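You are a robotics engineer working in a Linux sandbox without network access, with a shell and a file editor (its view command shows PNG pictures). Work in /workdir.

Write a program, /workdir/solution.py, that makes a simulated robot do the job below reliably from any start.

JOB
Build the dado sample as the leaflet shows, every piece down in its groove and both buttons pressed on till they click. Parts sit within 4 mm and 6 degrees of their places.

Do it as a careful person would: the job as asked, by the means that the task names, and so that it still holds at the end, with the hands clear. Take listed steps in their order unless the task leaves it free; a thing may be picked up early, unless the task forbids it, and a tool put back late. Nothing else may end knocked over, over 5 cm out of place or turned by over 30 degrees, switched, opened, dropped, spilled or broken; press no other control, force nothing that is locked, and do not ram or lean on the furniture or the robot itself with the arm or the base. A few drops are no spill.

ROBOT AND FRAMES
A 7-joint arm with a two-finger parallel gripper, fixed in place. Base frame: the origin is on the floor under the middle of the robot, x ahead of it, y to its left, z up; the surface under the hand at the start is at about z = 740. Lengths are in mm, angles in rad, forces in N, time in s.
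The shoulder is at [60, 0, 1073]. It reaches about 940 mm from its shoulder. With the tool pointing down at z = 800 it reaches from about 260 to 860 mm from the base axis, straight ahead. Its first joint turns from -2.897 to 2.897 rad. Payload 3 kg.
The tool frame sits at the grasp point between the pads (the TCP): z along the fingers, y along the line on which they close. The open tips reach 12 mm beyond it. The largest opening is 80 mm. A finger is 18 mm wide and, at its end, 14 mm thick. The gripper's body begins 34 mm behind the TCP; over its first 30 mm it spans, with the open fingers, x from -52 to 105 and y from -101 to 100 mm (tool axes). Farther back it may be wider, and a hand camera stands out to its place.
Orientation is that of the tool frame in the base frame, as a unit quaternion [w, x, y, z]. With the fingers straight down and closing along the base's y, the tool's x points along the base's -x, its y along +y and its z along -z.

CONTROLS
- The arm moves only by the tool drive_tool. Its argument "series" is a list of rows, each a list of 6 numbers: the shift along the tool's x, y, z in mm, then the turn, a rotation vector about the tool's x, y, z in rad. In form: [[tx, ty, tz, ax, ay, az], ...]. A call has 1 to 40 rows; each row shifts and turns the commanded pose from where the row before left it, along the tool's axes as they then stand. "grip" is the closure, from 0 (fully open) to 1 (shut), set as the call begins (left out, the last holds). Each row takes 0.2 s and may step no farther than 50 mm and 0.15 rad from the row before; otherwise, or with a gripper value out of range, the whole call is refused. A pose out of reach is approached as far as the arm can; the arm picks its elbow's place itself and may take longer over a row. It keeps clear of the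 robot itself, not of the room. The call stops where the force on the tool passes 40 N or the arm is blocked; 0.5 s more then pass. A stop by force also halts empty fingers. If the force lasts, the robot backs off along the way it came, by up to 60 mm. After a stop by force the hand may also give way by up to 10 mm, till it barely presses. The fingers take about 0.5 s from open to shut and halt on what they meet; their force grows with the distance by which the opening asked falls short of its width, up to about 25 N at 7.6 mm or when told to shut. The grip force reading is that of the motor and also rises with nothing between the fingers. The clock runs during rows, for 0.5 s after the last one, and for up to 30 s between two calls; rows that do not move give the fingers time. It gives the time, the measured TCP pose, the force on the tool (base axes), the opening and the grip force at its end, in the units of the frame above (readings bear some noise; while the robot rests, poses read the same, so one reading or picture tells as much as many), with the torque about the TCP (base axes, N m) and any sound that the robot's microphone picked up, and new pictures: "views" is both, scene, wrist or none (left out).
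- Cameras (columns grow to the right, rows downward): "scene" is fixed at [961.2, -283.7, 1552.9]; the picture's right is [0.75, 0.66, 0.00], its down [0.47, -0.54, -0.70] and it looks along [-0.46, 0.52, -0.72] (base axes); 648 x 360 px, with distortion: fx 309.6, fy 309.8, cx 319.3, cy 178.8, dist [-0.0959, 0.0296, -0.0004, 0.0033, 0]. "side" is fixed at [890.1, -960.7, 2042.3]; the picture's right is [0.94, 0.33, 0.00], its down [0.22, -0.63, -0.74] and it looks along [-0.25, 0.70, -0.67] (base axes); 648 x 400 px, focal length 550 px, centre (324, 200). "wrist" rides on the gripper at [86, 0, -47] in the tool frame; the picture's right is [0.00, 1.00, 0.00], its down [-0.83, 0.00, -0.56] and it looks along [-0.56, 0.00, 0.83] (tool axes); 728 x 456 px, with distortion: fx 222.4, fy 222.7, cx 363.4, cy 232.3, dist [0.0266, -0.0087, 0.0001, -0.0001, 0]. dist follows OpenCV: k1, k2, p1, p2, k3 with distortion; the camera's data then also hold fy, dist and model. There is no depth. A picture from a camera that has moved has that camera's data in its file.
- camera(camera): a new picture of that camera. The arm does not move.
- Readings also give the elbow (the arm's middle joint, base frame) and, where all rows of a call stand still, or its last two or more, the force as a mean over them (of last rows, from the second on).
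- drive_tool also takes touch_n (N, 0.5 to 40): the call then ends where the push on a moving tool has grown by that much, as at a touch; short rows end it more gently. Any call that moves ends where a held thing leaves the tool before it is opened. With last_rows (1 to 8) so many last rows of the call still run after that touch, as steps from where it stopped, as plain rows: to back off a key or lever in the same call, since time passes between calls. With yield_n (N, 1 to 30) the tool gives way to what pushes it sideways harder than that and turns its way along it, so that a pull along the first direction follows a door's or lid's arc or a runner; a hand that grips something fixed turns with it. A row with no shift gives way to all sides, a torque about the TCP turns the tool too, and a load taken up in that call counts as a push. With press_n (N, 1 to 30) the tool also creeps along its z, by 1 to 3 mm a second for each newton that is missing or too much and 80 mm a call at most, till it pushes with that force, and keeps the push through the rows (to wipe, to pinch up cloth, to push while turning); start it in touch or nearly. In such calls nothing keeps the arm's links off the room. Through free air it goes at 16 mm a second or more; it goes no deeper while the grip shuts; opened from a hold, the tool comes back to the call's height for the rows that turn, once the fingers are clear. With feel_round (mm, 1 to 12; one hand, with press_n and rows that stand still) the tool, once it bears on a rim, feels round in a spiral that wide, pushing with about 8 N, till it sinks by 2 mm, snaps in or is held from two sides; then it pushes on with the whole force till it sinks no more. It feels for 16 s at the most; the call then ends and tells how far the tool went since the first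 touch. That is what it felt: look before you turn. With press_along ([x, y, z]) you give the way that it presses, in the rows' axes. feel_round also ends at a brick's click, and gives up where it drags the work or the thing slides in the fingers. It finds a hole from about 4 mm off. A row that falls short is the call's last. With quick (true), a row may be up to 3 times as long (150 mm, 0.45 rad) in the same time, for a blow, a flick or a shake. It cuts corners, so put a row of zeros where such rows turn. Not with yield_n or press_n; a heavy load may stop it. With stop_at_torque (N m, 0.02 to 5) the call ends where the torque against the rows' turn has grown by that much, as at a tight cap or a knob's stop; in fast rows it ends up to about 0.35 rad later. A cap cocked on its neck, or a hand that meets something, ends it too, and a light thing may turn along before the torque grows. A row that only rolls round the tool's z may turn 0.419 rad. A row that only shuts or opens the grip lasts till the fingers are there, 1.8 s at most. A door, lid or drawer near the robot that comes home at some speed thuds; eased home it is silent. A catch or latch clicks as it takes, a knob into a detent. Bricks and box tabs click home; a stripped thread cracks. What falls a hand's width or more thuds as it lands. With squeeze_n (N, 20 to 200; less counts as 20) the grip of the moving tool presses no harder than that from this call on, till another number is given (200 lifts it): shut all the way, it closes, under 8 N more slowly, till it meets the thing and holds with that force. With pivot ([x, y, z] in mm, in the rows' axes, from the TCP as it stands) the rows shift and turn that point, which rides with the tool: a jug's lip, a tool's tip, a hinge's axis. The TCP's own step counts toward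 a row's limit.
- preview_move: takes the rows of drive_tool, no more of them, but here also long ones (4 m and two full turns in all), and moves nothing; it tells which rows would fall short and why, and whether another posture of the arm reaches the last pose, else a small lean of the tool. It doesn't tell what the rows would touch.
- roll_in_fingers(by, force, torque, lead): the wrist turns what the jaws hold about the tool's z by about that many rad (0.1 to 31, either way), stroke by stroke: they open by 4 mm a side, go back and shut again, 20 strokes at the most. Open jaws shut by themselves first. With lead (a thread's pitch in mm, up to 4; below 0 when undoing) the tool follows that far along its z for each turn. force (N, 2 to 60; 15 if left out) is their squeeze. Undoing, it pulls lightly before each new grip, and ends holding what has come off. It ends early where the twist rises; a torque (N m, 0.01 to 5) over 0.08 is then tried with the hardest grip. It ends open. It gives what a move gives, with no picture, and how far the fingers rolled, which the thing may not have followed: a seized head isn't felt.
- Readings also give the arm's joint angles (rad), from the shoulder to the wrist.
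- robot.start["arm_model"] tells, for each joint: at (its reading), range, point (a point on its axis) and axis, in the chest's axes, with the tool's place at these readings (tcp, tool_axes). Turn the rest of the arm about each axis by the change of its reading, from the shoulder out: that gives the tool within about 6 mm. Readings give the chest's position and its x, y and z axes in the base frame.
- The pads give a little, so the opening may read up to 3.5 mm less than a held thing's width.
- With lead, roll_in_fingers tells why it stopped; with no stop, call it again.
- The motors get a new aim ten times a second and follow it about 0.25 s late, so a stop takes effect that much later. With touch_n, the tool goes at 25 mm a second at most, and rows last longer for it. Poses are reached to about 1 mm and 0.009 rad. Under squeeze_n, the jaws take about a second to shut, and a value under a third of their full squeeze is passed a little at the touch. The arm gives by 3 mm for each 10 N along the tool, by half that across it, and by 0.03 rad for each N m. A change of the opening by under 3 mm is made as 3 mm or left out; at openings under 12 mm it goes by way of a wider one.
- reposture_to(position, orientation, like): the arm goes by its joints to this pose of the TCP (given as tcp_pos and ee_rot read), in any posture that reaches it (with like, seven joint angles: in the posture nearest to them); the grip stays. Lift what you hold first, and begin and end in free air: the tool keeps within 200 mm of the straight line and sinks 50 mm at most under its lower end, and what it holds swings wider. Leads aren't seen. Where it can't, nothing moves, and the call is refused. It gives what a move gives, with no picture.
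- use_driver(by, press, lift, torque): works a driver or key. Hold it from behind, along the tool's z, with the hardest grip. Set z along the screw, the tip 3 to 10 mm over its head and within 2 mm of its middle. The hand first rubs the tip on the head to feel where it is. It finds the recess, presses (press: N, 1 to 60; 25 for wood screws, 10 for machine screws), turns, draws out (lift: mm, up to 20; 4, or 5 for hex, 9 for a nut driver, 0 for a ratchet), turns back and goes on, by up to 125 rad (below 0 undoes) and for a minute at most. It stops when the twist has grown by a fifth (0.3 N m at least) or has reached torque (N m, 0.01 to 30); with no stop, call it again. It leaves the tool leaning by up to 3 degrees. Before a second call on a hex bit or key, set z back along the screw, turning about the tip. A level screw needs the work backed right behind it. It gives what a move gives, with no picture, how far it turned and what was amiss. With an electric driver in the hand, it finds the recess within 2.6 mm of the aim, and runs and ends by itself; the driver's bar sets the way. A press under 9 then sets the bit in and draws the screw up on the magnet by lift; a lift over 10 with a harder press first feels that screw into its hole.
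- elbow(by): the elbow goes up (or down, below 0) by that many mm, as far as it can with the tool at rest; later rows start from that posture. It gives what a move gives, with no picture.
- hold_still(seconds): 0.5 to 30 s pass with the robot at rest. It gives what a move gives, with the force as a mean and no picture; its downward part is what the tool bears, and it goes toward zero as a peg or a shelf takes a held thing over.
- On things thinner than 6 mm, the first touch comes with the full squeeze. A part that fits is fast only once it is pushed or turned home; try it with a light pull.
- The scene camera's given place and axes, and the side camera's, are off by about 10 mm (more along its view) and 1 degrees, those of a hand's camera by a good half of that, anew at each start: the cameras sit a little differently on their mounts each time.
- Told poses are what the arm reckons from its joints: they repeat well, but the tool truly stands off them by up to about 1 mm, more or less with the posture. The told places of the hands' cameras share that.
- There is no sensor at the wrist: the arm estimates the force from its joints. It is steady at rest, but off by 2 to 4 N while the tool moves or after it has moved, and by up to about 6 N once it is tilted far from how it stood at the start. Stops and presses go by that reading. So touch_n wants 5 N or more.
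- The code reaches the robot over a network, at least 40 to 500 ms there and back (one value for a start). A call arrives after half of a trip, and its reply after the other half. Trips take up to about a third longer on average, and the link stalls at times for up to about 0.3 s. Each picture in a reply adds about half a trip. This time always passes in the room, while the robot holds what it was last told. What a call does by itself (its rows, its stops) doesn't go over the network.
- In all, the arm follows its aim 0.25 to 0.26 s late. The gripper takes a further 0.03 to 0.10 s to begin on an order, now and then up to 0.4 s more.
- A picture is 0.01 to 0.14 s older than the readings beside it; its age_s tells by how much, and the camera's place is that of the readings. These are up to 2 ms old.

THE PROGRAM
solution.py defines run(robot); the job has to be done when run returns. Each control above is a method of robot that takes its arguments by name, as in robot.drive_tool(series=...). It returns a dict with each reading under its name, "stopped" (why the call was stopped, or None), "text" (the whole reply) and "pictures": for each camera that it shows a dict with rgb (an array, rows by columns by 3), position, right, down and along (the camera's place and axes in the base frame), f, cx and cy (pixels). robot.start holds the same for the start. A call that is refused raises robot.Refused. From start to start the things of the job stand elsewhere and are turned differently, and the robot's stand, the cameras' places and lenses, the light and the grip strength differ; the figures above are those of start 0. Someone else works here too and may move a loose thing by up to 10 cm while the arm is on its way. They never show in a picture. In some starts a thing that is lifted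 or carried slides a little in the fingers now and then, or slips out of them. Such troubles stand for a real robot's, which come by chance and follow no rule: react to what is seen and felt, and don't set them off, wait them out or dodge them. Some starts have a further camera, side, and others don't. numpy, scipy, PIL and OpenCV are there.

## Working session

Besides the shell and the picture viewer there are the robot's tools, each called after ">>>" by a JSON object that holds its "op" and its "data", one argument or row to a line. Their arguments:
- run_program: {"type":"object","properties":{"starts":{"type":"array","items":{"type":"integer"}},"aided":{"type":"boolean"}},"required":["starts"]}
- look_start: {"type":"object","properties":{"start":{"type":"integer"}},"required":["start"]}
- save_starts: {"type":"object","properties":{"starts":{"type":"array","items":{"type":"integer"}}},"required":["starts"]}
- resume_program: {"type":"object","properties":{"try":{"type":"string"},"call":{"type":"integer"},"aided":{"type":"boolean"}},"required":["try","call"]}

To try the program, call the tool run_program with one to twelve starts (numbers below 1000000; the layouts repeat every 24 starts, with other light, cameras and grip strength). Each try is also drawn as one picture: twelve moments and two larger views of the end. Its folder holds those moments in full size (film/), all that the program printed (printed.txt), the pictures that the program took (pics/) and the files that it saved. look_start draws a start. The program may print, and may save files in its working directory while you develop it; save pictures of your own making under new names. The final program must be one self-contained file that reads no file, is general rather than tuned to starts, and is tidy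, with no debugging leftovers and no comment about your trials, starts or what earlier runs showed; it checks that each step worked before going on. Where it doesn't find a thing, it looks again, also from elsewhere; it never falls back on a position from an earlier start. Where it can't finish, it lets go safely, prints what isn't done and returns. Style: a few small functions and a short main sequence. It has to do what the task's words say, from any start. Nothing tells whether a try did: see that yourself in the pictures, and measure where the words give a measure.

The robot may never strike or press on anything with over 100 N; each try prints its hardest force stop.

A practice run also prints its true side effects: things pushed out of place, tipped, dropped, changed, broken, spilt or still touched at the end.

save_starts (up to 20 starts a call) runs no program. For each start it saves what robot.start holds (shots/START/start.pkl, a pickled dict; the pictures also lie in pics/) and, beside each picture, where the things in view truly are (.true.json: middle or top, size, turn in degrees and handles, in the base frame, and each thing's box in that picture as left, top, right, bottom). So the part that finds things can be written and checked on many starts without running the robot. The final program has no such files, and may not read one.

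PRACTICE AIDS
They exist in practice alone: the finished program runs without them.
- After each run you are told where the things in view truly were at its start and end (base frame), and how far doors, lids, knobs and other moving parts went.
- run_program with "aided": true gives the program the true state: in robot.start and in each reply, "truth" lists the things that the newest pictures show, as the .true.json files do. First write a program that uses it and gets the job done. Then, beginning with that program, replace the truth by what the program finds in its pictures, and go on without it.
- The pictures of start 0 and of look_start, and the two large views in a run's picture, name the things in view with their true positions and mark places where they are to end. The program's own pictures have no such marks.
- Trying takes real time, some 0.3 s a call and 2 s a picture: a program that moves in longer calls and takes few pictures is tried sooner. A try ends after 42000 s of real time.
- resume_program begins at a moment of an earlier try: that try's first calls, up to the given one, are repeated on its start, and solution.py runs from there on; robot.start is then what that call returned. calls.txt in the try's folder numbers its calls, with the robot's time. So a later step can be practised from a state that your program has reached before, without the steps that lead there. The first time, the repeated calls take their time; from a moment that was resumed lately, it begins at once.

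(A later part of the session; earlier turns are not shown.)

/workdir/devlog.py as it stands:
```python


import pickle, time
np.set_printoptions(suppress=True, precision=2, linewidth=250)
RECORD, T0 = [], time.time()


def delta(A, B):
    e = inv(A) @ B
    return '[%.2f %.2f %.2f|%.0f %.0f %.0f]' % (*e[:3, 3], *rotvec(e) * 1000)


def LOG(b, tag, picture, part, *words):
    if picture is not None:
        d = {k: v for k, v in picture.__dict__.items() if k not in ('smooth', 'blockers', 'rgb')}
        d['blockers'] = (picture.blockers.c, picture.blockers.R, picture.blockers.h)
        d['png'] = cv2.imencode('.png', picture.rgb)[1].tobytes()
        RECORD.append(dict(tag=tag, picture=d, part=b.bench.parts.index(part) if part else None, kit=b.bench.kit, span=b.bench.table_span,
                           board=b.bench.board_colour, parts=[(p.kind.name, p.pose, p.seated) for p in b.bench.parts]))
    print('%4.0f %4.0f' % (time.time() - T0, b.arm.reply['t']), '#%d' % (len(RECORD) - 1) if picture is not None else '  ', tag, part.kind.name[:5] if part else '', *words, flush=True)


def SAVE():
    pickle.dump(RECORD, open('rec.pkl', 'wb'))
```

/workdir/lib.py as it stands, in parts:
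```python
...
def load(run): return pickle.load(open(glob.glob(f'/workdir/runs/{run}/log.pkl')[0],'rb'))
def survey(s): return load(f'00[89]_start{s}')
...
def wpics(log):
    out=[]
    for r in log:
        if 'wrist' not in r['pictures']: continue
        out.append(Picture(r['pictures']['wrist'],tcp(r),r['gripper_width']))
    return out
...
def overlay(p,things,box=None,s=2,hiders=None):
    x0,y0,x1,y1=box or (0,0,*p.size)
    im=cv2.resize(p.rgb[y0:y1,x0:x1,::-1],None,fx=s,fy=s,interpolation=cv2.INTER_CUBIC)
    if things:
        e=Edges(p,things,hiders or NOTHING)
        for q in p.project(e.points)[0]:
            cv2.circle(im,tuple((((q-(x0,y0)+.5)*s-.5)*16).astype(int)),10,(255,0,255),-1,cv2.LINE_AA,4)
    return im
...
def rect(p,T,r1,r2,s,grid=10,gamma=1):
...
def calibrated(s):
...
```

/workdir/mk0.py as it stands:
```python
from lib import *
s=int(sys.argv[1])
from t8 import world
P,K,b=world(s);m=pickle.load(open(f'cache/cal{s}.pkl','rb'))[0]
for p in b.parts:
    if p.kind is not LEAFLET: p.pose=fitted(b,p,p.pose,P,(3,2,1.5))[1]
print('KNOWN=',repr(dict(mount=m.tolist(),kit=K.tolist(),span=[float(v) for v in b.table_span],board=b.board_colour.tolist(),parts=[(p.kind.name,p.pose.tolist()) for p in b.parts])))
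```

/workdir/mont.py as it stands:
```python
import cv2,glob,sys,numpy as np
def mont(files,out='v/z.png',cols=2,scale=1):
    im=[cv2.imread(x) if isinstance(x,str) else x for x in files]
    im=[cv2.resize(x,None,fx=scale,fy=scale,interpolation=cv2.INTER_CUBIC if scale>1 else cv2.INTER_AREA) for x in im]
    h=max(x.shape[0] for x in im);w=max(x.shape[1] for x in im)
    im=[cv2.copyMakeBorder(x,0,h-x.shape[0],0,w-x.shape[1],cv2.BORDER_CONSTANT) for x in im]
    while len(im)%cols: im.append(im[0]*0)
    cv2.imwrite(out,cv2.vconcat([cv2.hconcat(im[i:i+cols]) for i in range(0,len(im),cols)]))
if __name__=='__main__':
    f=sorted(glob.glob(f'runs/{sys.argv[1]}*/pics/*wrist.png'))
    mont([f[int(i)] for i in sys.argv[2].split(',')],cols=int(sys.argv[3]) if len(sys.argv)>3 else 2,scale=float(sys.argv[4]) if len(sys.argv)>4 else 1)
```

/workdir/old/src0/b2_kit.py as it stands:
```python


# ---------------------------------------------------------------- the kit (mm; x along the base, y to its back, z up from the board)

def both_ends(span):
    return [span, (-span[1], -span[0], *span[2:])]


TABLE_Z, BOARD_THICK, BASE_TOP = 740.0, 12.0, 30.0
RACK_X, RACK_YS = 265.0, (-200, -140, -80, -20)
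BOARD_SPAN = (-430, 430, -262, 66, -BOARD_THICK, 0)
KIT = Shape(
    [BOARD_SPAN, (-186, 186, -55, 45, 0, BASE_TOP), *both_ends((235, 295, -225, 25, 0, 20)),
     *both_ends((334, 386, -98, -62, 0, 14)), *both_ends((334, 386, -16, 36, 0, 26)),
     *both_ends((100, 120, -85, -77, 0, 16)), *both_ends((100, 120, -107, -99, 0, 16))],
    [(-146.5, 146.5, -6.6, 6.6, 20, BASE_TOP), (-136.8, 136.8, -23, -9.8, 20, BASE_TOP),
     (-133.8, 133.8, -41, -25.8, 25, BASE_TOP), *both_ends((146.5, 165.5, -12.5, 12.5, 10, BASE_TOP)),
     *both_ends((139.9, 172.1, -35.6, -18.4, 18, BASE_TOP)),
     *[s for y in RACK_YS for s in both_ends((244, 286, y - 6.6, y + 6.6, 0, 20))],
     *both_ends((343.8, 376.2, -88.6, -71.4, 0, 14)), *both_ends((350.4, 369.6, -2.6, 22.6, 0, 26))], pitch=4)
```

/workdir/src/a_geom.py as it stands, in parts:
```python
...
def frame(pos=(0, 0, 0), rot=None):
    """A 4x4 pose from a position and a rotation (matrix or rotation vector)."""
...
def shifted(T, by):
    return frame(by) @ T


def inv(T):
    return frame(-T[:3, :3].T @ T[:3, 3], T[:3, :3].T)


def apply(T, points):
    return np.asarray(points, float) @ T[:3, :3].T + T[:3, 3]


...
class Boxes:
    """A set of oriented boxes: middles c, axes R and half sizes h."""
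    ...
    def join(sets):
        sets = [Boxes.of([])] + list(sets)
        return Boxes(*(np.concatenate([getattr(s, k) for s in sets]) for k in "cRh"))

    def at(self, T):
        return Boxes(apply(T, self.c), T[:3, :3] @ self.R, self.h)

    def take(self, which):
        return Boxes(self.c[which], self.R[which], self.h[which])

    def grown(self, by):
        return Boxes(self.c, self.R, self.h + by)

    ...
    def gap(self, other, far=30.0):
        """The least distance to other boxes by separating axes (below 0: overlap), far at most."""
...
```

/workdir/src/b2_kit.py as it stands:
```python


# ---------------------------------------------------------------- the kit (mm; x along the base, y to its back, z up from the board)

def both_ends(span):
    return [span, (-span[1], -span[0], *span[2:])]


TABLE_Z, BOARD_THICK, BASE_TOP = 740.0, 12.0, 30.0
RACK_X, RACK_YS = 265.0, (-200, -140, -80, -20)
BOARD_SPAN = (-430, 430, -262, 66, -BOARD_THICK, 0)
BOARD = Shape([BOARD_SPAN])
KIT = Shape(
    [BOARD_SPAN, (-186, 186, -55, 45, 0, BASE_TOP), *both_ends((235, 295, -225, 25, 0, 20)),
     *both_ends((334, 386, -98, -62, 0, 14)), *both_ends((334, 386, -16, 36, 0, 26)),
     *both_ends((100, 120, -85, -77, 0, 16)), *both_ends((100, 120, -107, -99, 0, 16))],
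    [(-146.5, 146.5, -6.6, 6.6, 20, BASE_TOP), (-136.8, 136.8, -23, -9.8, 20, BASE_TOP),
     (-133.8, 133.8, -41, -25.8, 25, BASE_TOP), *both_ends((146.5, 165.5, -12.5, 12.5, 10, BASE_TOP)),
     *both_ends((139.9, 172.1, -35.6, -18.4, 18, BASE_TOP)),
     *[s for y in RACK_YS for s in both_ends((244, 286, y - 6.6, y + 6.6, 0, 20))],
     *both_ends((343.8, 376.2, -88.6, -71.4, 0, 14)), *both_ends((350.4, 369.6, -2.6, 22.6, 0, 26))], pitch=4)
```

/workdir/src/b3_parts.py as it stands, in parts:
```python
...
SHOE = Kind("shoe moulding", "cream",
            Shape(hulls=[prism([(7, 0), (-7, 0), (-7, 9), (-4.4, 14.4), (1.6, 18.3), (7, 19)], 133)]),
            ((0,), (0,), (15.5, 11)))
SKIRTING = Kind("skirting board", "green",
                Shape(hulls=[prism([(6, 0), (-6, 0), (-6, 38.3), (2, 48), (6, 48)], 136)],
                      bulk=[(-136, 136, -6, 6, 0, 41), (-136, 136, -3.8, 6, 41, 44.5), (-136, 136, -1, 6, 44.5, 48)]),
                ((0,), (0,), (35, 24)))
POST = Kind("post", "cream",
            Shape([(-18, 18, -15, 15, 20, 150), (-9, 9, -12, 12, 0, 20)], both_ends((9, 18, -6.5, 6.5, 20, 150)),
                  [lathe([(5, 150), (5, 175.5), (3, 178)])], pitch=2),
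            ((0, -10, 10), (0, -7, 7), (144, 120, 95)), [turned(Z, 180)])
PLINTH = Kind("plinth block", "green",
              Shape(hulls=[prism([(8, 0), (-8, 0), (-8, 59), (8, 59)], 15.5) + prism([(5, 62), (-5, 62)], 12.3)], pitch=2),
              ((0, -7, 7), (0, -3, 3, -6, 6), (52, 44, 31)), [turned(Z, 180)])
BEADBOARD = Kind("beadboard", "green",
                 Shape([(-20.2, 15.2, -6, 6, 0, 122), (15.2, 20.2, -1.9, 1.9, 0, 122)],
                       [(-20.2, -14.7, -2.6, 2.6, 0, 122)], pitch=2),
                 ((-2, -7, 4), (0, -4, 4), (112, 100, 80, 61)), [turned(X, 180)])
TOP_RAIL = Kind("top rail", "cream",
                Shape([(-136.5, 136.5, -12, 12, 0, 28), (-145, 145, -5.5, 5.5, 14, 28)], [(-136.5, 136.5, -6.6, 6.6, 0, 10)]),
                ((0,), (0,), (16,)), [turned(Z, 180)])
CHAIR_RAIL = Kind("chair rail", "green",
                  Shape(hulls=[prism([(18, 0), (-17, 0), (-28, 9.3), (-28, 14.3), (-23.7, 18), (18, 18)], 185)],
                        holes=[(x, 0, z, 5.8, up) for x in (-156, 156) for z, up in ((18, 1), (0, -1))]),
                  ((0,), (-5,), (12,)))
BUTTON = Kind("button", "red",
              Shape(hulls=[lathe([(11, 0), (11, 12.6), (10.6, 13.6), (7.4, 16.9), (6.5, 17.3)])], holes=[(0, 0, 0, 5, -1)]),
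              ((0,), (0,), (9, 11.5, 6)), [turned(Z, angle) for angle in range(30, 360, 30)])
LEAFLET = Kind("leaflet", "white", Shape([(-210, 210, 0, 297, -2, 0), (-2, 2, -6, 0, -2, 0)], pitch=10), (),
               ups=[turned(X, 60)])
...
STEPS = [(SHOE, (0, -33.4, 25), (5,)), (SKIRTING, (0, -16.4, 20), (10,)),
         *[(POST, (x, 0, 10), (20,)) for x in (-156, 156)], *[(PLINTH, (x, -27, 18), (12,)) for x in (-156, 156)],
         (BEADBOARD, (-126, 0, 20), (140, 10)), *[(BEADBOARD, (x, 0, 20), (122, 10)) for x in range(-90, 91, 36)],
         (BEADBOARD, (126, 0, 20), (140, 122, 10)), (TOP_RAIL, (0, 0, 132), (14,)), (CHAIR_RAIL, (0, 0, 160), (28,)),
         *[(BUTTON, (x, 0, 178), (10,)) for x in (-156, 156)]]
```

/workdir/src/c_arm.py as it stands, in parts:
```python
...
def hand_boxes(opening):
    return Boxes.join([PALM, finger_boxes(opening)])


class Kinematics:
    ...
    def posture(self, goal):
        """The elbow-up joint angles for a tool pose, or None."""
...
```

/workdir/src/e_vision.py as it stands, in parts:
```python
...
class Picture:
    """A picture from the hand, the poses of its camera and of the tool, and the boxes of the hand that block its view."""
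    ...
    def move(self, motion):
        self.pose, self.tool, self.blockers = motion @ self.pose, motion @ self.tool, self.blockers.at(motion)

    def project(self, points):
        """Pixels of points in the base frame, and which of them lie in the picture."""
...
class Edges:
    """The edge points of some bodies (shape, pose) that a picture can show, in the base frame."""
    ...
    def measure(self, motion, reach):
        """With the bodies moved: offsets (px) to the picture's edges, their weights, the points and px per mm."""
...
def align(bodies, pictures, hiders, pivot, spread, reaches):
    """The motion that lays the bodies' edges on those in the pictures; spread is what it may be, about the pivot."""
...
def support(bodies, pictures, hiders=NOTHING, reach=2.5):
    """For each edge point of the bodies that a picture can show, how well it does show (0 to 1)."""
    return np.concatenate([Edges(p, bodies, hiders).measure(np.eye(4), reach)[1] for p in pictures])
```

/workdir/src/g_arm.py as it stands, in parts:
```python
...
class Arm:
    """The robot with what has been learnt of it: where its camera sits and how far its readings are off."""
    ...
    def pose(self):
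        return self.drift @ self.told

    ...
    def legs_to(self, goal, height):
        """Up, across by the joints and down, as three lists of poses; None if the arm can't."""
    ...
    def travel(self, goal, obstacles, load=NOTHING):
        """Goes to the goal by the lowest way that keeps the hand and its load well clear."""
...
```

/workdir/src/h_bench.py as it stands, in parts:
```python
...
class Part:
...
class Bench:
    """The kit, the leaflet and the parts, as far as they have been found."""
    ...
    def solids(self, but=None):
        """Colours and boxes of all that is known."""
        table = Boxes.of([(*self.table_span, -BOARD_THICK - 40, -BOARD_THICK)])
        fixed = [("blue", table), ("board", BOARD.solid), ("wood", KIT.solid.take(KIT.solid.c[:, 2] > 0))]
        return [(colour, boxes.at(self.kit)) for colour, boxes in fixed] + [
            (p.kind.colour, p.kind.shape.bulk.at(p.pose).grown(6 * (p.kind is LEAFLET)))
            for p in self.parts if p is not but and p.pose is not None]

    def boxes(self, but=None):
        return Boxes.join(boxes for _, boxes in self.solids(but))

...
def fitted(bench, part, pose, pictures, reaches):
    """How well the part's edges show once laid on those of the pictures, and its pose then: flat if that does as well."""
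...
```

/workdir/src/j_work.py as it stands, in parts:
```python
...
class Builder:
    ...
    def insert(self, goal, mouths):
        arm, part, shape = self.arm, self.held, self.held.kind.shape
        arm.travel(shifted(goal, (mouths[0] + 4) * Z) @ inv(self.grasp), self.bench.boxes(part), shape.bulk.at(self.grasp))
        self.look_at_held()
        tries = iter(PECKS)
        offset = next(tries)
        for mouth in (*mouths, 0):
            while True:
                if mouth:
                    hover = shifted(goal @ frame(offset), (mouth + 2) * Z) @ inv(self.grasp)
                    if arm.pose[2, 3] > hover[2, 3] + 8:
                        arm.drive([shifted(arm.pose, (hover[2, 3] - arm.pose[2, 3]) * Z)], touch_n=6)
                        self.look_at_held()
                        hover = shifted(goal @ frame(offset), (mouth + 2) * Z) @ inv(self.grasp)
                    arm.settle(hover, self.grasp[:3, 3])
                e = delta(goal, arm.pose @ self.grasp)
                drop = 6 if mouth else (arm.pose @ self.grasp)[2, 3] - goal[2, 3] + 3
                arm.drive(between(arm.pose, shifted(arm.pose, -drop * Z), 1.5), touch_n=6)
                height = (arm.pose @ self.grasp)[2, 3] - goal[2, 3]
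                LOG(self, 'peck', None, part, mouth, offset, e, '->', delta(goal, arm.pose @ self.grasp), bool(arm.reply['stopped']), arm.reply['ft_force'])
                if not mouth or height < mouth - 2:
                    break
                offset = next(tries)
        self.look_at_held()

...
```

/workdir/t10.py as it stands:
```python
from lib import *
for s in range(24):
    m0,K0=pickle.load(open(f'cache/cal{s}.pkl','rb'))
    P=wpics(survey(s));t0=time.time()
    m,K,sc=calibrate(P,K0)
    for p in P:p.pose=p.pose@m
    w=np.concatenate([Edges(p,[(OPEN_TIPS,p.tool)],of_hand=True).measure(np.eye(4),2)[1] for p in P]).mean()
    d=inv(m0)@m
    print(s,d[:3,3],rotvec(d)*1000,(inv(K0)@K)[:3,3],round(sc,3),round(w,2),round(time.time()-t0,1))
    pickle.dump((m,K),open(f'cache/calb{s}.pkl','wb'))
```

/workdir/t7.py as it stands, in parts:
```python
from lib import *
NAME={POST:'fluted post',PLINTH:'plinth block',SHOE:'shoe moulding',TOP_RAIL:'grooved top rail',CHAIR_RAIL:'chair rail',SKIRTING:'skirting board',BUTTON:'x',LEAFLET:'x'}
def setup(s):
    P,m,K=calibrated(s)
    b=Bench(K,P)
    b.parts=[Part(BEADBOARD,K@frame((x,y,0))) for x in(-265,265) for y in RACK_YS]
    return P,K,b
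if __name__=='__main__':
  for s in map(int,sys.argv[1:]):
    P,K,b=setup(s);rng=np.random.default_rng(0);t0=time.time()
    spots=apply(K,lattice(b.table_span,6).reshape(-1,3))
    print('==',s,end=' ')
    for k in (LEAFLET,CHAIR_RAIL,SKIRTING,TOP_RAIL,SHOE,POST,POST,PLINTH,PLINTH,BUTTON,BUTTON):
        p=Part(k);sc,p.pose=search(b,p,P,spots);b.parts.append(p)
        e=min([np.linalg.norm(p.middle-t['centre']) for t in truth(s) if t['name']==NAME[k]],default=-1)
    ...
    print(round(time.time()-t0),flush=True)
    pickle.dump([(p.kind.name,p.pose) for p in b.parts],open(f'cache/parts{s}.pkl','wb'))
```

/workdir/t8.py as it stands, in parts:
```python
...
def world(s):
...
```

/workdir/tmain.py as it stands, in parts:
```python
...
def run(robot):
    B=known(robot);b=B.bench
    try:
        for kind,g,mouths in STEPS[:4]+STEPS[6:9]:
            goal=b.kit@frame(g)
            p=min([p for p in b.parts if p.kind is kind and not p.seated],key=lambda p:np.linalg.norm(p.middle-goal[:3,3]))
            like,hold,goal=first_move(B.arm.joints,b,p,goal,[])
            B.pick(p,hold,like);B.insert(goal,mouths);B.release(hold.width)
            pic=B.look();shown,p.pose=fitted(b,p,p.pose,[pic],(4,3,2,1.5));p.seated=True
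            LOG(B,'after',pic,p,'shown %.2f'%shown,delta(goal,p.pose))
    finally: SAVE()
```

>>> {"op": "run_program", "data": {
  "starts": [0]
}}

```text
start 0: the program crashed; ended at 292 s after 217 calls; force stops 0; side effects: dado post1 is still touched; picture: runs/013_start0/film.png
truly, at the start (base frame, mm): beadboard middle [251.0, 414.0, 813.0], turned -45.0 degrees; beadboard middle [294.0, 456.0, 813.0], turned -45.0 degrees; beadboard middle [336.0, 498.0, 813.0], turned -45.0 degrees; beadboard middle [378.0, 541.0, 813.0], turned -45.0 degrees; fluted post middle [381.0, 647.0, 841.0], turned 50.0 degrees; plinth block middle [209.0, 475.0, 783.0], turned 130.0 degrees; beadboard middle [626.0, 39.0, 813.0], turned -45.0 degrees; beadboard middle [668.0, 81.0, 813.0], turned -45.0 degrees; beadboard middle [711.0, 124.0, 813.0], turned -45.0 degrees; beadboard middle [753.0, 166.0, 813.0], turned -45.0 degrees; fluted post middle [792.0, 270.0, 829.0], turned 122.0 degrees; plinth block middle [845.0, 173.0, 783.0], turned 131.0 degrees; skirting board middle [515.0, 303.0, 776.0], turned -45.0 degrees; shoe moulding middle [484.0, 271.0, 761.0], turned -45.0 degrees; grooved top rail middle [450.0, 237.0, 766.0], turned -45.0 degrees; chair rail middle [408.0, 196.0, 761.0], turned -45.0 degrees
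truly, at the end (base frame, mm): beadboard middle [251.0, 414.0, 813.0], turned -45.0 degrees; beadboard middle [294.0, 456.0, 813.0], turned -45.0 degrees; beadboard middle [336.0, 498.0, 813.0], turned -45.0 degrees; beadboard middle [378.0, 541.0, 813.0], turned -45.0 degrees; fluted post middle [381.0, 647.0, 841.0], turned 50.0 degrees; plinth block middle [209.0, 475.0, 783.0], turned 130.0 degrees; beadboard middle [626.0, 39.0, 813.0], turned -45.0 degrees; beadboard middle [668.0, 81.0, 813.0], turned -45.0 degrees; beadboard middle [711.0, 124.0, 813.0], turned -45.0 degrees; beadboard middle [753.0, 166.0, 813.0], turned -45.0 degrees; fluted post middle [480.0, 471.0, 870.0], turned 134.0 degrees; plinth block middle [845.0, 173.0, 783.0], turned 131.0 degrees; skirting board middle [568.0, 356.0, 796.0], turned -45.0 degrees; shoe moulding middle [556.0, 344.0, 786.0], turned -45.0 degrees; grooved top rail middle [450.0, 237.0, 766.0], turned -45.0 degrees; chair rail middle [408.0, 196.0, 761.0], turned -45.0 degrees
0 (-0.5, 0.5, 0) [-0.51 0.38 21.73|3 2 -4] -> [-1.00 0.60 20.83|3 2 -4] True [-0.6, 0.1, 1.1]
 159  155    peck post 20 (0.0, 0.9, 0) [-1.01 1.16 22.23|3 2 -3] -> [-1.00 1.44 20.93|3 2 -4] True [0.0, -0.3, 1.3]
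 188  170    peck post 20 (0.0, -0.9, 0) [-0.79 -0.89 22.13|3 2 -3] -> [-1.00 -0.96 20.73|3 2 -4] True [-0.9, -0.1, -0.1]
 198  176    peck post 20 (0.9, 0.0, 0) [0.97 -0.11 21.93|3 2 -3] -> [0.90 0.10 20.93|3 2 -3] True [-0.3, 0.8, 0.9]
 202  179    peck post 20 (-0.9, 0.0, 0) [-1.15 0.03 21.83|3 2 -3] -> [-1.50 0.10 21.03|3 2 -3] True [-0.8, -0.6, 0.7]
 215  193    peck post 20 (0.9, 0.9, 0) [0.20 0.67 21.93|3 2 -3] -> [0.13 1.02 21.13|3 2 -4] True [-0.7, -1.1, 1.8]
 233  202    peck post 20 (-0.9, -0.9, 0) [-1.13 -0.91 21.92|-5 5 -3] -> [-1.55 -0.77 21.22|-5 5 -4] True [-0.4, 0.3, 0.9]
 263  216    peck post 20 (0.9, -0.9, 0) [0.45 -0.59 22.23|1 1 -3] -> [0.49 -0.79 21.03|-0 -0 -3] True [-1.3, -0.5, -0.1]
 274  225    peck post 20 (-0.9, 0.9, 0) [-1.06 0.93 21.62|-1 2 -3] -> [-0.92 1.18 21.12|-0 -0 -3] True [-0.5, -0.4, 0.6]
 285  234    peck post 20 (0.0, 1.4, 0) [-0.04 1.49 22.23|1 3 -3] -> [0.07 1.33 21.13|-0 -0 -3] True [-0.9, -0.6, 0.8]
 290  237    peck post 20 (0.0, -1.4, 0) [-0.04 -1.23 22.13|1 1 -3] -> [-0.32 -0.81 20.83|1 1 -3] True [0.7, -0.1, 0.9]
 320  251    peck post 20 (1.4, 0.0, 0) [2.02 -0.84 22.53|1 3 -3] -> [2.19 -0.65 21.03|-0 -0 -3] True [-0.8, -0.8, 1.4]
 329  255    peck post 20 (-1.4, 0.0, 0) [-1.39 -0.17 22.32|1 1 -3] -> [-1.67 0.11 21.42|1 1 -3] True [-1.1, -0.8, 1.0]
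 349  269    peck post 20 (1.4, 1.4, 0) [1.77 0.93 21.83|-1 2 -3] -> [1.62 1.33 21.43|-0 -0 -3] True [-0.8, 0.4, 1.5]
 357  273    peck post 20 (-1.4, -1.4, 0) [-1.38 -1.42 22.02|1 3 -3] -> [-1.70 -1.72 21.72|-0 -0 -3] True [-1.2, -0.2, 0.4]
 384  287    peck post 20 (1.4, -1.4, 0) [2.08 -1.51 21.93|1 1 -3] -> [1.72 -1.02 21.63|1 1 -3] True [-1.7, 0.5, -0.2]
 392  292    peck post 20 (-1.4, 1.4, 0) [-1.52 1.41 22.22|1 3 -3] -> [-1.56 1.53 21.32|-0 -0 -3] True [-0.8, -0.4, 0.0]
Traceback (most recent call last):
  File "solution.py", line 1145, in run
    B.pick(p,hold,like);B.insert(goal,mouths);B.release(hold.width)
                        ~~~~~~~~^^^^^^^^^^^^^
  File "solution.py", line 1089, in insert
    offset = next(tries)
StopIteration
```

```bash
cd /workdir && head -30 runs/013_start0/printed.txt | cut -c1-170; cat > rec.py <<'EOF'
from lib import *
KINDS={k.name:k for k in (LEAFLET,CHAIR_RAIL,SKIRTING,TOP_RAIL,SHOE,POST,PLINTH,BUTTON,BEADBOARD)}
def records(run): return pickle.load(open(glob.glob(f'/workdir/runs/{run}*/rec.pkl')[0],'rb'))
def unpack(r):
    p=Picture.__new__(Picture);d=dict(r['picture']);p.rgb=cv2.imdecode(np.frombuffer(d.pop('png'),np.uint8),1);p.blockers=Boxes(*d.pop('blockers'));p.__dict__.update(d)
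    p.smooth=cv2.GaussianBlur(p.rgb.astype(np.float32),(0,0),.6)
    b=Bench.__new__(Bench);b.kit,b.table_span,b.board_colour=r['kit'],r['span'],r['board'];b.parts=[]
    for n,T,s in r['parts']: b.parts.append(Part(KINDS[n],T));b.parts[-1].seated=s
    return p,b,(b.parts[r['part']] if r['part'] is not None else None)
def show(r,box=None,s=1,what='all'):
    p,b,part=unpack(r)
    things={'all':[(KIT,b.kit)]+[q.body for q in b.parts if q.pose is not None],'part':[(KIT,b.kit)]+([part.body] if part and part.pose is not None else []),'none':None}[what]
    return overlay(p,things,box,s,b.boxes(part).grown(-.3))
if __name__=='__main__':
    R=records(sys.argv[1]);a=sys.argv
    box=eval(a[5]) if len(a)>5 else None
    mont([show(R[int(i)],box,float(a[3]) if len(a)>3 else 1,a[4] if len(a)>4 else 'all') for i in a[2].split(',')],cols=int(a[6]) if len(a)>6 else min(2,len(a[2].split(','))))
EOF
python rec.py 013 1,5,8,9 1.3 part "(130,60,600,400)"
```

```text
   3    4 #0 hover shoe  shown 0.47 [0.71 -0.22 1.43|4 -1 -0]
   7   10    grip shoe  True [0.02 0.14 0.06|-1 -4 -1] [0.02 0.14 0.06|2 -2 -1] 13.3 25.1
  12   15 #1 held shoe  shown 0.56 [-0.02 -0.56 0.86|0 -3 1] drift [0.17 -0.12 0.71|0 -0 0]
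  17   20    peck shoe  5 (0, 0, 0) [-0.16 0.15 7.47|-4 3 1] -> [-0.02 0.19 0.67|-2 3 -1] False [-0.7, 0.0, 1.0]
  20   22    peck shoe  0 (0, 0, 0) [-0.02 0.19 0.67|-2 3 -1] -> [0.10 0.38 -0.53|-3 1 -1] False [-2.8, -0.4, 5.1]
  21   22 #2 held shoe  shown 0.72 [0.00 -0.22 -0.28|0 1 -0] drift [-0.02 -0.14 0.42|1 -2 1]
  25   25 #3 after shoe  shown 0.57 [3.13 0.14 0.03|1 -1 1]
  27   27 #4 hover skirt shown 0.37 [-0.02 -0.45 -0.02|0 -0 -1]
  31   33    grip skirt True [0.36 -0.59 -0.15|-2 4 -2] [0.43 -0.38 -0.45|-5 3 -2] 11.6 24.6
  37   37 #5 held skirt shown 0.33 [-0.00 -0.27 0.68|-0 2 0] drift [0.13 0.41 -0.34|0 -1 0]
  45   45    peck skirt 10 (0, 0, 0) [0.08 -0.22 12.10|3 0 0] -> [0.03 -0.01 5.90|3 0 0] False [1.0, 0.0, 0.6]
  50   47    peck skirt 0 (0, 0, 0) [0.03 -0.01 5.90|3 0 0] -> [-0.03 0.45 -0.10|4 -2 0] True [-0.6, -0.9, 1.0]
  51   47 #6 held skirt shown 0.49 [-0.00 0.03 0.08|0 1 1] drift [0.12 0.24 0.11|1 -2 0]
  55   50 #7 after skirt shown 0.38 [2.57 0.13 0.01|1 -1 -1]
  62   62 #8 hover post shown 0.57 [0.63 -0.17 -0.28|1 0 4]
  66   68    grip post True [-0.50 0.50 -0.30|3 2 -4] [-0.47 0.64 -0.30|3 2 -4] 29.6 25.1
  69   70 #9 held post shown 0.63 [0.31 -0.55 -0.11|6 -0 -1] drift [0.32 -0.06 0.23|-0 0 -1]
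  78   80    peck post 20 (0, 0, 0) [-0.02 0.20 21.83|1 -4 -4] -> [0.10 0.71 20.84|3 -7 -3] True [0.5, 1.1, 0.3]
  88   89    peck post 20 (0.0, 0.5, 0) [-0.08 0.70 22.13|3 3 -3] -> [-0.34 0.80 20.83|5 2 -4] True [-0.2, -0.6, 0.4]
  98   98    peck post 20 (0.0, -0.5, 0) [0.09 -0.31 21.92|-2 4 -3] -> [0.26 -0.26 21.02|-3 1 -3] True [-0.9, -0.5, 0.1]
 110  111    peck post 20 (0.5, 0.0, 0) [0.30 0.04 21.72|-2 4 -3] -> [0.47 0.09 20.93|-3 1 -3] True [-0.2, 0.6, 1.5]
 114  114    peck post 20 (-0.5, 0.0, 0) [-0.69 0.04 21.82|-2 4 -3] -> [-1.14 0.05 20.72|-4 3 -3] True [-1.9, 0.7, 1.0]
 119  118    peck post 20 (0.5, 0.5, 0) [0.37 0.68 22.12|-2 4 -3] -> [-0.00 0.51 20.92|-5 5 -3] True [-0.1, -0.4, 1.6]
 129  127    peck post 20 (-0.5, -0.5, 0) [-0.33 -0.45 21.83|4 4 -3] -> [-1.00 -0.11 20.73|3 2 -4] True [-0.9, -0.7, 0.2]
 138  134    peck post 20 (0.5, -0.5, 0) [0.41 -0.25 22.03|3 2 -3] -> [0.27 -0.67 20.93|3 2 -3] True [-1.0, -0.7, 1.0]
 146  141    peck post 20 (-0.5, 0.5, 0) [-0.51 0.38 21.73|3 2 -4] -> [-1.00 0.60 20.83|3 2 -4] True [-0.6, 0.1, 1.1]
 159  155    peck post 20 (0.0, 0.9, 0) [-1.01 1.16 22.23|3 2 -3] -> [-1.00 1.44 20.93|3 2 -4] True [0.0, -0.3, 1.3]
 188  170    peck post 20 (0.0, -0.9, 0) [-0.79 -0.89 22.13|3 2 -3] -> [-1.00 -0.96 20.73|3 2 -4] True [-0.9, -0.1, -0.1]
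 198  176    peck post 20 (0.9, 0.0, 0) [0.97 -0.11 21.93|3 2 -3] -> [0.90 0.10 20.93|3 2 -3] True [-0.3, 0.8, 0.9]
 202  179    peck post 20 (-0.9, 0.0, 0) [-1.15 0.03 21.83|3 2 -3] -> [-1.50 0.10 21.03|3 2 -3] True [-0.8, -0.6, 0.7]
```

View /workdir/v/z.png

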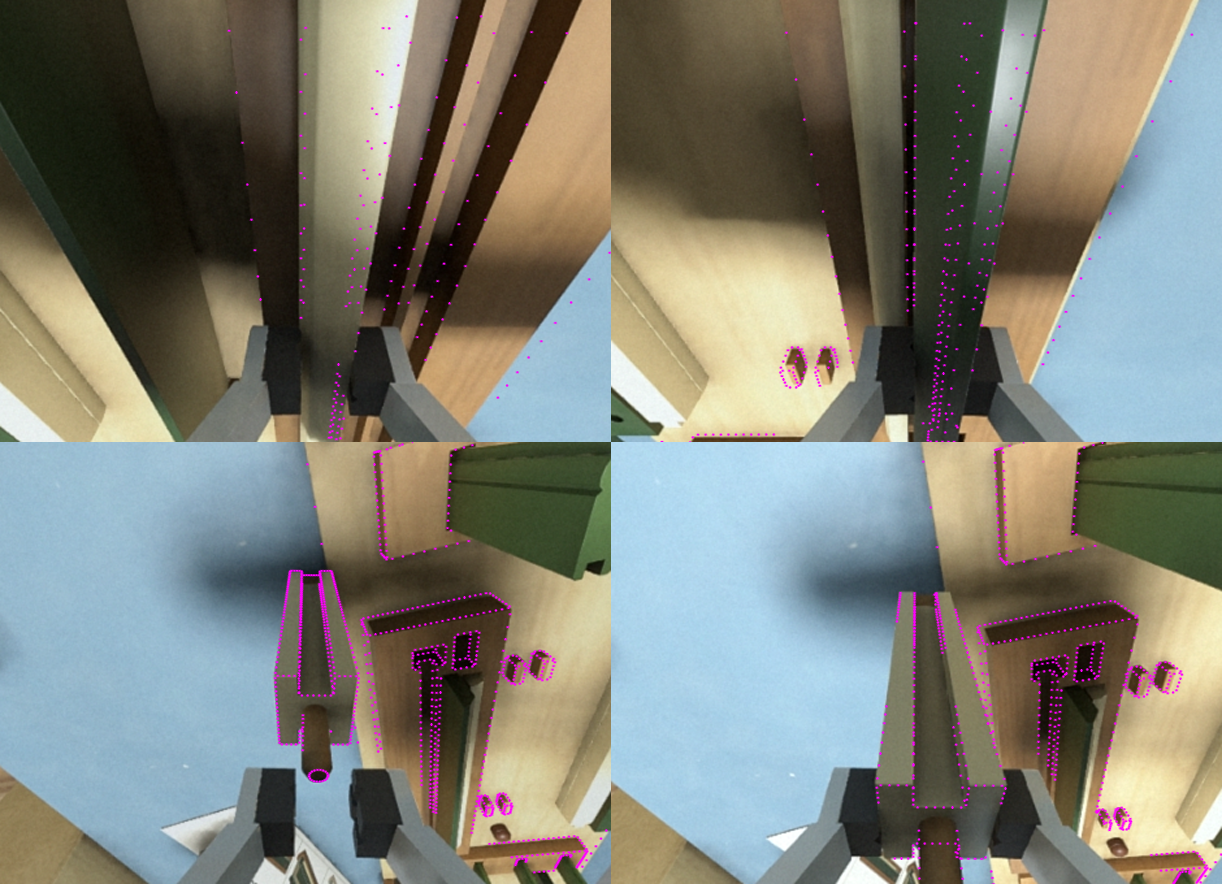

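```bash
cd /workdir && export OMP_NUM_THREADS=1 && python - <<'EOF'
from rec import *
R=records('013')
p,b,part=unpack(R[1])
e=Edges(p,[(KIT,b.kit)],b.boxes())
px=p.project(e.points)[0];k=px[:,0]>520
print(np.c_[apply(inv(b.kit),e.points[k]),px[k]][:14], apply(inv(b.kit),p.pose[:3,3]))
p,b,part=unpack(R[9])
class F: start=survey(0)[0]
A=Arm(F);q=A.joints.posture(p.tool);w=Rotation.from_matrix(p.tool[:3,:3]).as_quat()
A.reply=dict(tcp_pos=p.tool[:3,3],ee_rot=[w[3],*w[:3]],gripper_width=30);A.reply['joint angles']=q
grasp=inv(p.tool)@part.pose
for like in POST.alike:
    goal=b.kit@frame((-156,0,34))@like@inv(grasp);print(q,A.joints.posture(goal))
    for h in (930,1000,1100,1200):
        L=A.legs_to(goal,h)
        print(h,None if L is None else min(Boxes.join([hand_boxes(30),POST.shape.bulk.at(grasp)]).at(T).gap(b.boxes(part)) for T in L[1]))
EOF
```

```text
[[-67.17  45.    30.   690.52 132.7 ]
 [-56.83  45.    30.   662.42 170.84]
 [-46.5   45.    30.   637.92 203.07]
 [-36.17  45.    30.   616.79 230.47]
 [-25.83  45.    30.   598.55 253.97]
 [-15.5   45.    30.   582.72 274.35]
 [ -5.17  45.    30.   568.87 292.18]
 [  5.17  45.    30.   556.67 307.92]
 [ 15.5   45.    30.   545.85 321.94]
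 [ 25.83  45.    30.   536.18 334.49]
 [ 36.17  45.    30.   527.48 345.81]
 [-85.46  -6.6   30.   523.86  39.61]
 [-85.46   6.6   20.   553.04  45.36]
 [-77.32   6.6   20.   538.47  84.12]] [-78.5  -41.16  94.11]
[ 0.36  0.93 -0.    1.04 -0.    1.17 -1.78] [ 0.86  0.4  -0.    1.9  -0.    0.85 -1.49]
930 -12.7941227319128
1000 -12.8947310820806
1100 None
1200 None
[ 0.36  0.93 -0.    1.04 -0.    1.17 -1.78] [0.86 0.4  0.   1.9  0.   0.84 1.64]
930 -15.120195733631443
1000 -15.111250196488253
1100 None
1200 None
```

```bash
cd /workdir && export OMP_NUM_THREADS=1 && python - <<'EOF'
from rec import *
R=records('013')
p,b,part=unpack(R[9])
print([(q.kind.name,apply(inv(b.kit),q.middle).round()) for q in b.parts[8:]], b.parts.index(part))
p1,b,part=unpack(R[5]);p2=unpack(R[1])[0]
T=b.kit@frame((0,0,30))
mont([rect(p,T,(100,200),(-65,70),3.5),rect(p1,T,(-80,40),(-65,70),3.5),rect(p2,T,(-80,40),(-65,70),3.5)],cols=3)
EOF
```

```text
[('leaflet', array([-278.,  222.,  121.])), ('chair rail', array([  -0., -243.,    9.])), ('skirting board', array([  3., -16.,  44.])), ('top rail', array([  -0., -184.,   14.])), ('shoe moulding', array([  3., -33.,  35.])), ('post', array([217.,  81., 107.])), ('post', array([219.,  81.,  78.])), ('plinth block', array([325.,  50.,  31.])), ('plinth block', array([-338., -186.,   31.])), ('button', array([-183., -108.,    9.])), ('button', array([ 420., -189.,   10.]))] 13
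```

View /workdir/v/z.png

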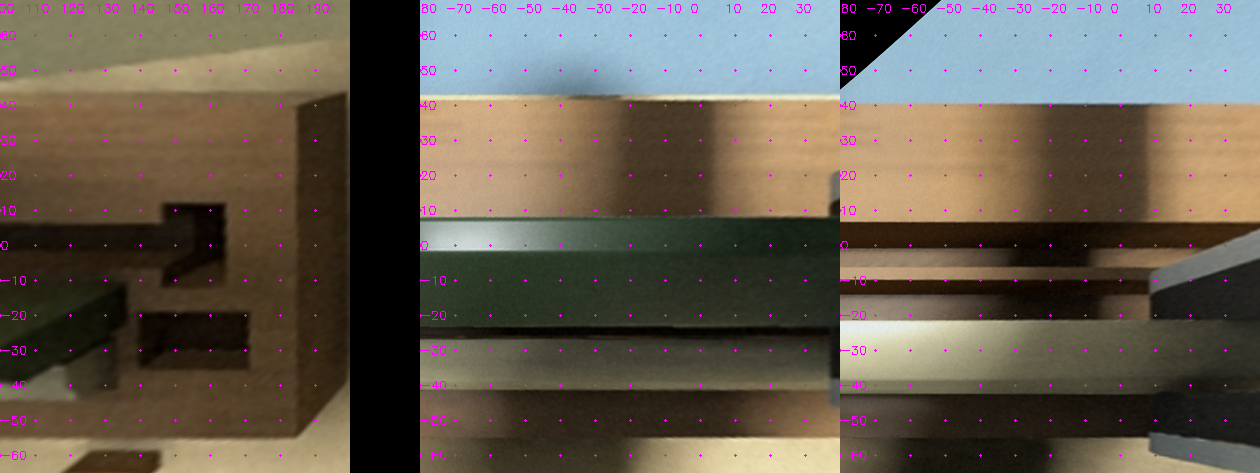

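```bash
cd /workdir && export OMP_NUM_THREADS=1 && sed -i 's/(-186, 186, -55, 45, 0, BASE_TOP)/(-186, 186, -55, 40, 0, BASE_TOP)/' src/b2_kit.py && python - <<'EOF'
from lib import *
L=pickle.load(open('cache/parts0.pkl','rb'));G=pickle.load(open('cache/good0.pkl','rb'))
print(L[13][1][:3,3],L[14][1][:3,3])
G[13]=('post',frame((381,647,752),np.radians(50)*Z));pickle.dump(G,open('cache/good0.pkl','wb'))
EOF
cat > t11.py <<'EOF'
from rec import *
from t8 import world
import collections
def residuals(shape,items,reach=5,thr=.25,mirror=True):
    D=collections.defaultdict(list)
    for p,pose,hid in items:
        e=Edges(p,[(shape,pose)],hid)
        if not len(e.points): continue
        o,w,pts,push=e.measure(np.eye(4),reach)
        loc=apply(inv(pose),pts);way=e.ways@pose[:3,:3];push=push@pose[:3,:3]
        for l,a,oo,ww,pu in zip(loc,way,o,w,push):
            k=np.abs(a).argmax()
            if abs(a[k])<.99 or k==2: continue
            l=l.copy();pu=pu.copy()
            key=('xy'[k],round(l[1-k],1),round(l[2],1))
            D[key].append((oo,ww,pu[1-k],pu[2]))
    for key in sorted(D):
        A=np.array(D[key]);w=A[:,1]
        if w.sum()<25: continue
        d=(w*A[:,2]*A[:,0]).sum()/(w*A[:,2]**2).sum()
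        if abs(d)>thr or w.mean()<.15: print(key,'n',len(A),'w %.2f'%w.mean(),'d %.2f'%d,end=' | ')
if __name__=='__main__':
    P,K,b=world(0);m=pickle.load(open('cache/cal0.pkl','rb'))[0]
    items=[]
    Q=wpics(load('010_start0'))+wpics(load('005_start0'))
    for p in Q: p.pose=p.pose@m
    todo=[(p,b.boxes()) for p in Q+P]+[(p,bb.boxes()) for p,bb,_ in map(unpack,records('013'))]
    hid0=lambda h:h.take(np.arange(len(h.c))[len(b.solids()[0][1].c)+1+len(b.solids()[2][1].c):])
    for p,h in todo:
        h=hid0(h)
        mo=align([(KIT,K)],[p],h,p.tool,(.6,.6,.6,.002,.002,.002),(4,3,2,1.5));p.move(inv(mo))
        items.append((p,K,h))
    residuals(KIT,items)
EOF
python t11.py
```

```text
[791.33 268.93 740.45] [529.39 150.44 795.04]
('x', np.float64(-262.0), np.float64(-0.0)) n 350 w 0.23 d -1.92 | ('x', np.float64(-107.0), np.float64(0.0)) n 200 w 0.33 d 1.19 | ('x', np.float64(-99.0), np.float64(-0.0)) n 58 w 0.64 d -0.30 | ('x', np.float64(-99.0), np.float64(16.0)) n 270 w 0.38 d -0.39 | ('x', np.float64(-86.6), np.float64(20.0)) n 374 w 0.66 d -0.43 | ('x', np.float64(-85.0), np.float64(16.0)) n 116 w 0.31 d 0.94 | ('x', np.float64(-77.0), np.float64(16.0)) n 184 w 0.34 d -0.35 | ('x', np.float64(-71.4), np.float64(0.0)) n 72 w 0.82 d 0.36 | ('x', np.float64(-35.6), np.float64(18.0)) n 79 w 0.57 d -0.54 | ('x', np.float64(-35.6), np.float64(30.0)) n 422 w 0.74 d 0.36 | ('x', np.float64(-26.6), np.float64(20.0)) n 358 w 0.82 d -0.29 | ('x', np.float64(-23.0), np.float64(20.0)) n 166 w 0.71 d -0.30 | ('x', np.float64(-18.4), np.float64(18.0)) n 205 w 0.62 d 0.27 | ('x', np.float64(-16.0), np.float64(0.0)) n 322 w 0.85 d 0.47 | ('x', np.float64(-16.0), np.float64(26.0)) n 442 w 0.47 d -0.69 | ('x', np.float64(-13.4), np.float64(20.0)) n 126 w 0.75 d 0.27 | ('x',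 np.float64(-12.5), np.float64(30.0)) n 221 w 0.73 d 0.52 | ('x', np.float64(-6.6), np.float64(20.0)) n 175 w 0.71 d 0.25 | ('x', np.float64(-6.6), np.float64(30.0)) n 1025 w 0.66 d 0.37 | ('x', np.float64(6.6), np.float64(20.0)) n 724 w 0.66 d -0.41 | ('x', np.float64(12.5), np.float64(10.0)) n 62 w 0.55 d -0.60 | ('x', np.float64(22.6), np.float64(26.0)) n 119 w 0.60 d -0.43 | ('x', np.float64(36.0), np.float64(26.0)) n 408 w 0.47 d -0.65 | ('x', np.float64(40.0), np.float64(30.0)) n 926 w 0.69 d 0.41 | ('x', np.float64(66.0), np.float64(0.0)) n 478 w 0.67 d -0.69 | ('y', np.float64(-386.0), np.float64(14.0)) n 136 w 0.67 d -0.28 | ('y', np.float64(-386.0), np.float64(26.0)) n 192 w 0.38 d 0.37 | ('y', np.float64(-369.6), np.float64(26.0)) n 78 w 0.46 d 0.51 | ('y', np.float64(-343.8), np.float64(14.0)) n 61 w 0.84 d -0.29 | ('y', np.float64(-334.0), np.float64(0.0)) n 208 w 0.62 d -0.73 | ('y', np.float64(-334.0), np.float64(14.0)) n 129 w 0.74 d -0.25 | ('y', np.float64(-334.0), np.float64(26.0)) n 170 w 0.41 d 0.65 | ('y', np.float64(-286.0), np.float64(20.0)) n 60 w 0.65 d -0.60 | ('y', np.float64(-244.0), np.float64(20.0)) n 256 w 0.70 d 0.34 | ('y', np.float64(-235.0), np.float64(-0.0)) n 630 w 0.74 d -0.37 | ('y', np.float64(-186.0), np.float64(0.0)) n 219 w 0.12 d 0.85 | ('y', np.float64(-186.0), np.float64(30.0)) n 553 w 0.70 d 0.52 | ('y', np.float64(-165.5), np.float64(30.0)) n 157 w 0.87 d 0.26 | ('y', np.float64(-146.5), np.float64(30.0)) n 53 w 0.79 d -0.30 | ('y', np.float64(-133.8), np.float64(30.0)) n 77 w 0.73 d -0.31 | ('y', np.float64(133.8), np.float64(25.0)) n 45 w 0.74 d 0.33 | ('y', np.float64(133.8), np.float64(30.0)) n 75 w 0.73 d 0.27 | ('y', np.float64(165.5), np.float64(10.0)) n 52 w 0.56 d -0.77 | ('y', np.float64(165.5), np.float64(30.0))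 n 162 w 0.74 d -0.34 | ('y', np.float64(172.1), np.float64(30.0)) n 118 w 0.75 d -0.29 | ('y', np.float64(186.0), np.float64(0.0)) n 200 w 0.23 d -1.12 | ('y', np.float64(186.0), np.float64(30.0)) n 596 w 0.58 d -0.42 | ('y', np.float64(235.0), np.float64(-0.0)) n 724 w 0.59 d 0.47 | ('y', np.float64(334.0), np.float64(0.0)) n 208 w 0.59 d 0.71 | ('y', np.float64(334.0), np.float64(26.0)) n 173 w 0.43 d -1.16 | ('y', np.float64(350.4), np.float64(26.0)) n 68 w 0.67 d -1.07 | ('y', np.float64(369.6), np.float64(26.0)) n 59 w 0.59 d -0.91 | ('y', np.float64(376.2), np.float64(14.0)) n 48 w 0.81 d 0.44 | ('y', np.float64(386.0), np.float64(14.0)) n 115 w 0.57 d 0.39 | ('y', np.float64(386.0), np.float64(26.0)) n 177 w 0.39 d -1.10 | 
```

```bash
cd /workdir && export OMP_NUM_THREADS=1 && sed -i 's/BOARD_SPAN = (-430, 430, -262, 66,/BOARD_SPAN = (-430, 430, -265, 65,/' src/b2_kit.py && python - <<'EOF'
from t11 import *
items=[];T=[]
for s in (0,1,2,3,5,9):
    P,m,K=calibrated(s)
    for p in P: items.append((p,K,Boxes.join(BEADBOARD.shape.outline.at(K@frame((x,y,0))) for x in(-265,265) for y in RACK_YS)))
residuals(BOARD,items,6,0)
P,m,K=calibrated(0)
mont([rect(P[6],K,(150,260),(-290,-240),4),rect(P[5],K,(350,460),(-290,-240),4),rect(P[1],K,(-460,-350),(-290,-240),4)],cols=3)
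EOF
```

```text
('x', np.float64(-265.0), np.float64(-12.0)) n 106 w 0.39 d 0.17 | ('x', np.float64(-265.0), np.float64(0.0)) n 1289 w 0.59 d 0.20 | ('x', np.float64(65.0), np.float64(0.0)) n 1336 w 0.86 d 0.12 | ('y', np.float64(-430.0), np.float64(-0.0)) n 1155 w 0.87 d 0.00 | ('y', np.float64(430.0), np.float64(-0.0)) n 1169 w 0.86 d 0.08 | 
```

View /workdir/v/z.png

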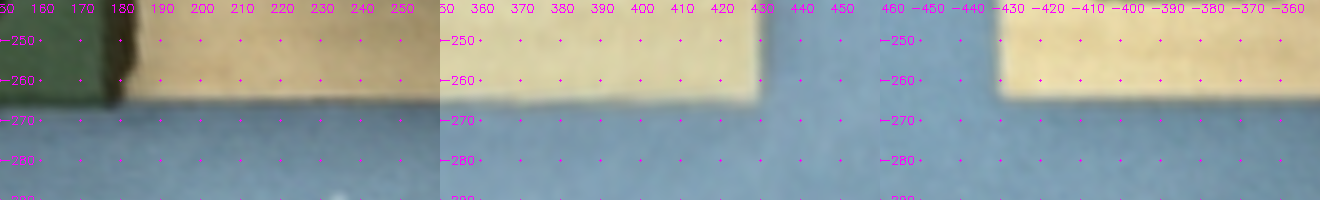

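```bash
cd /workdir && export OMP_NUM_THREADS=1 && python t10.py | awk '{print $1,$(NF-2),$(NF-1)}' | tr '\n' ';' && for s in $(seq 0 23); do mv cache/calb$s.pkl cache/cal$s.pkl; done; python mk0.py 0 > known.py
python - <<'EOF'
s=open('/workdir/tmain.py').read()
s=s.replace("STEPS[:4]+STEPS[6:9]","STEPS[:4]+STEPS[6:16]")
s=s.replace("shown,p.pose=fitted(b,p,p.pose,[pic],(4,3,2,1.5));p.seated=True","p.pose=align([p.body],[pic],b.boxes(p),p.pose,(.5,.5,.5,.005,.005,.005),(4,3,2,1.5))@p.pose;shown=support([p.body],[pic],b.boxes(p)).mean();p.seated=True")
open('/workdir/tmain.py','w').write(s)
s=open('/workdir/src/j_work.py').read()
s=s.replace("        arm.travel(shifted(goal,","        assert arm.travel(shifted(goal,")
open('/workdir/src/j_work.py','w').write(s)
EOF
./build.sh devlog.py known.py tmain.py
```

```text
0 0.342 0.19;1 0.376 0.34;2 0.311 0.25;3 0.329 0.34;4 0.32 0.24;5 0.351 0.22;6 0.35 0.27;7 0.3 0.16;8 0.362 0.26;9 0.351 0.21;10 0.296 0.11;11 0.347 0.3;12 0.263 0.25;13 0.339 0.32;14 0.368 0.23;15 0.346 0.24;16 0.375 0.25;17 0.307 0.32;18 0.333 0.19;19 0.313 0.3;20 0.289 0.36;21 0.29 0.18;22 0.305 0.2;23 0.33 0.2;
```

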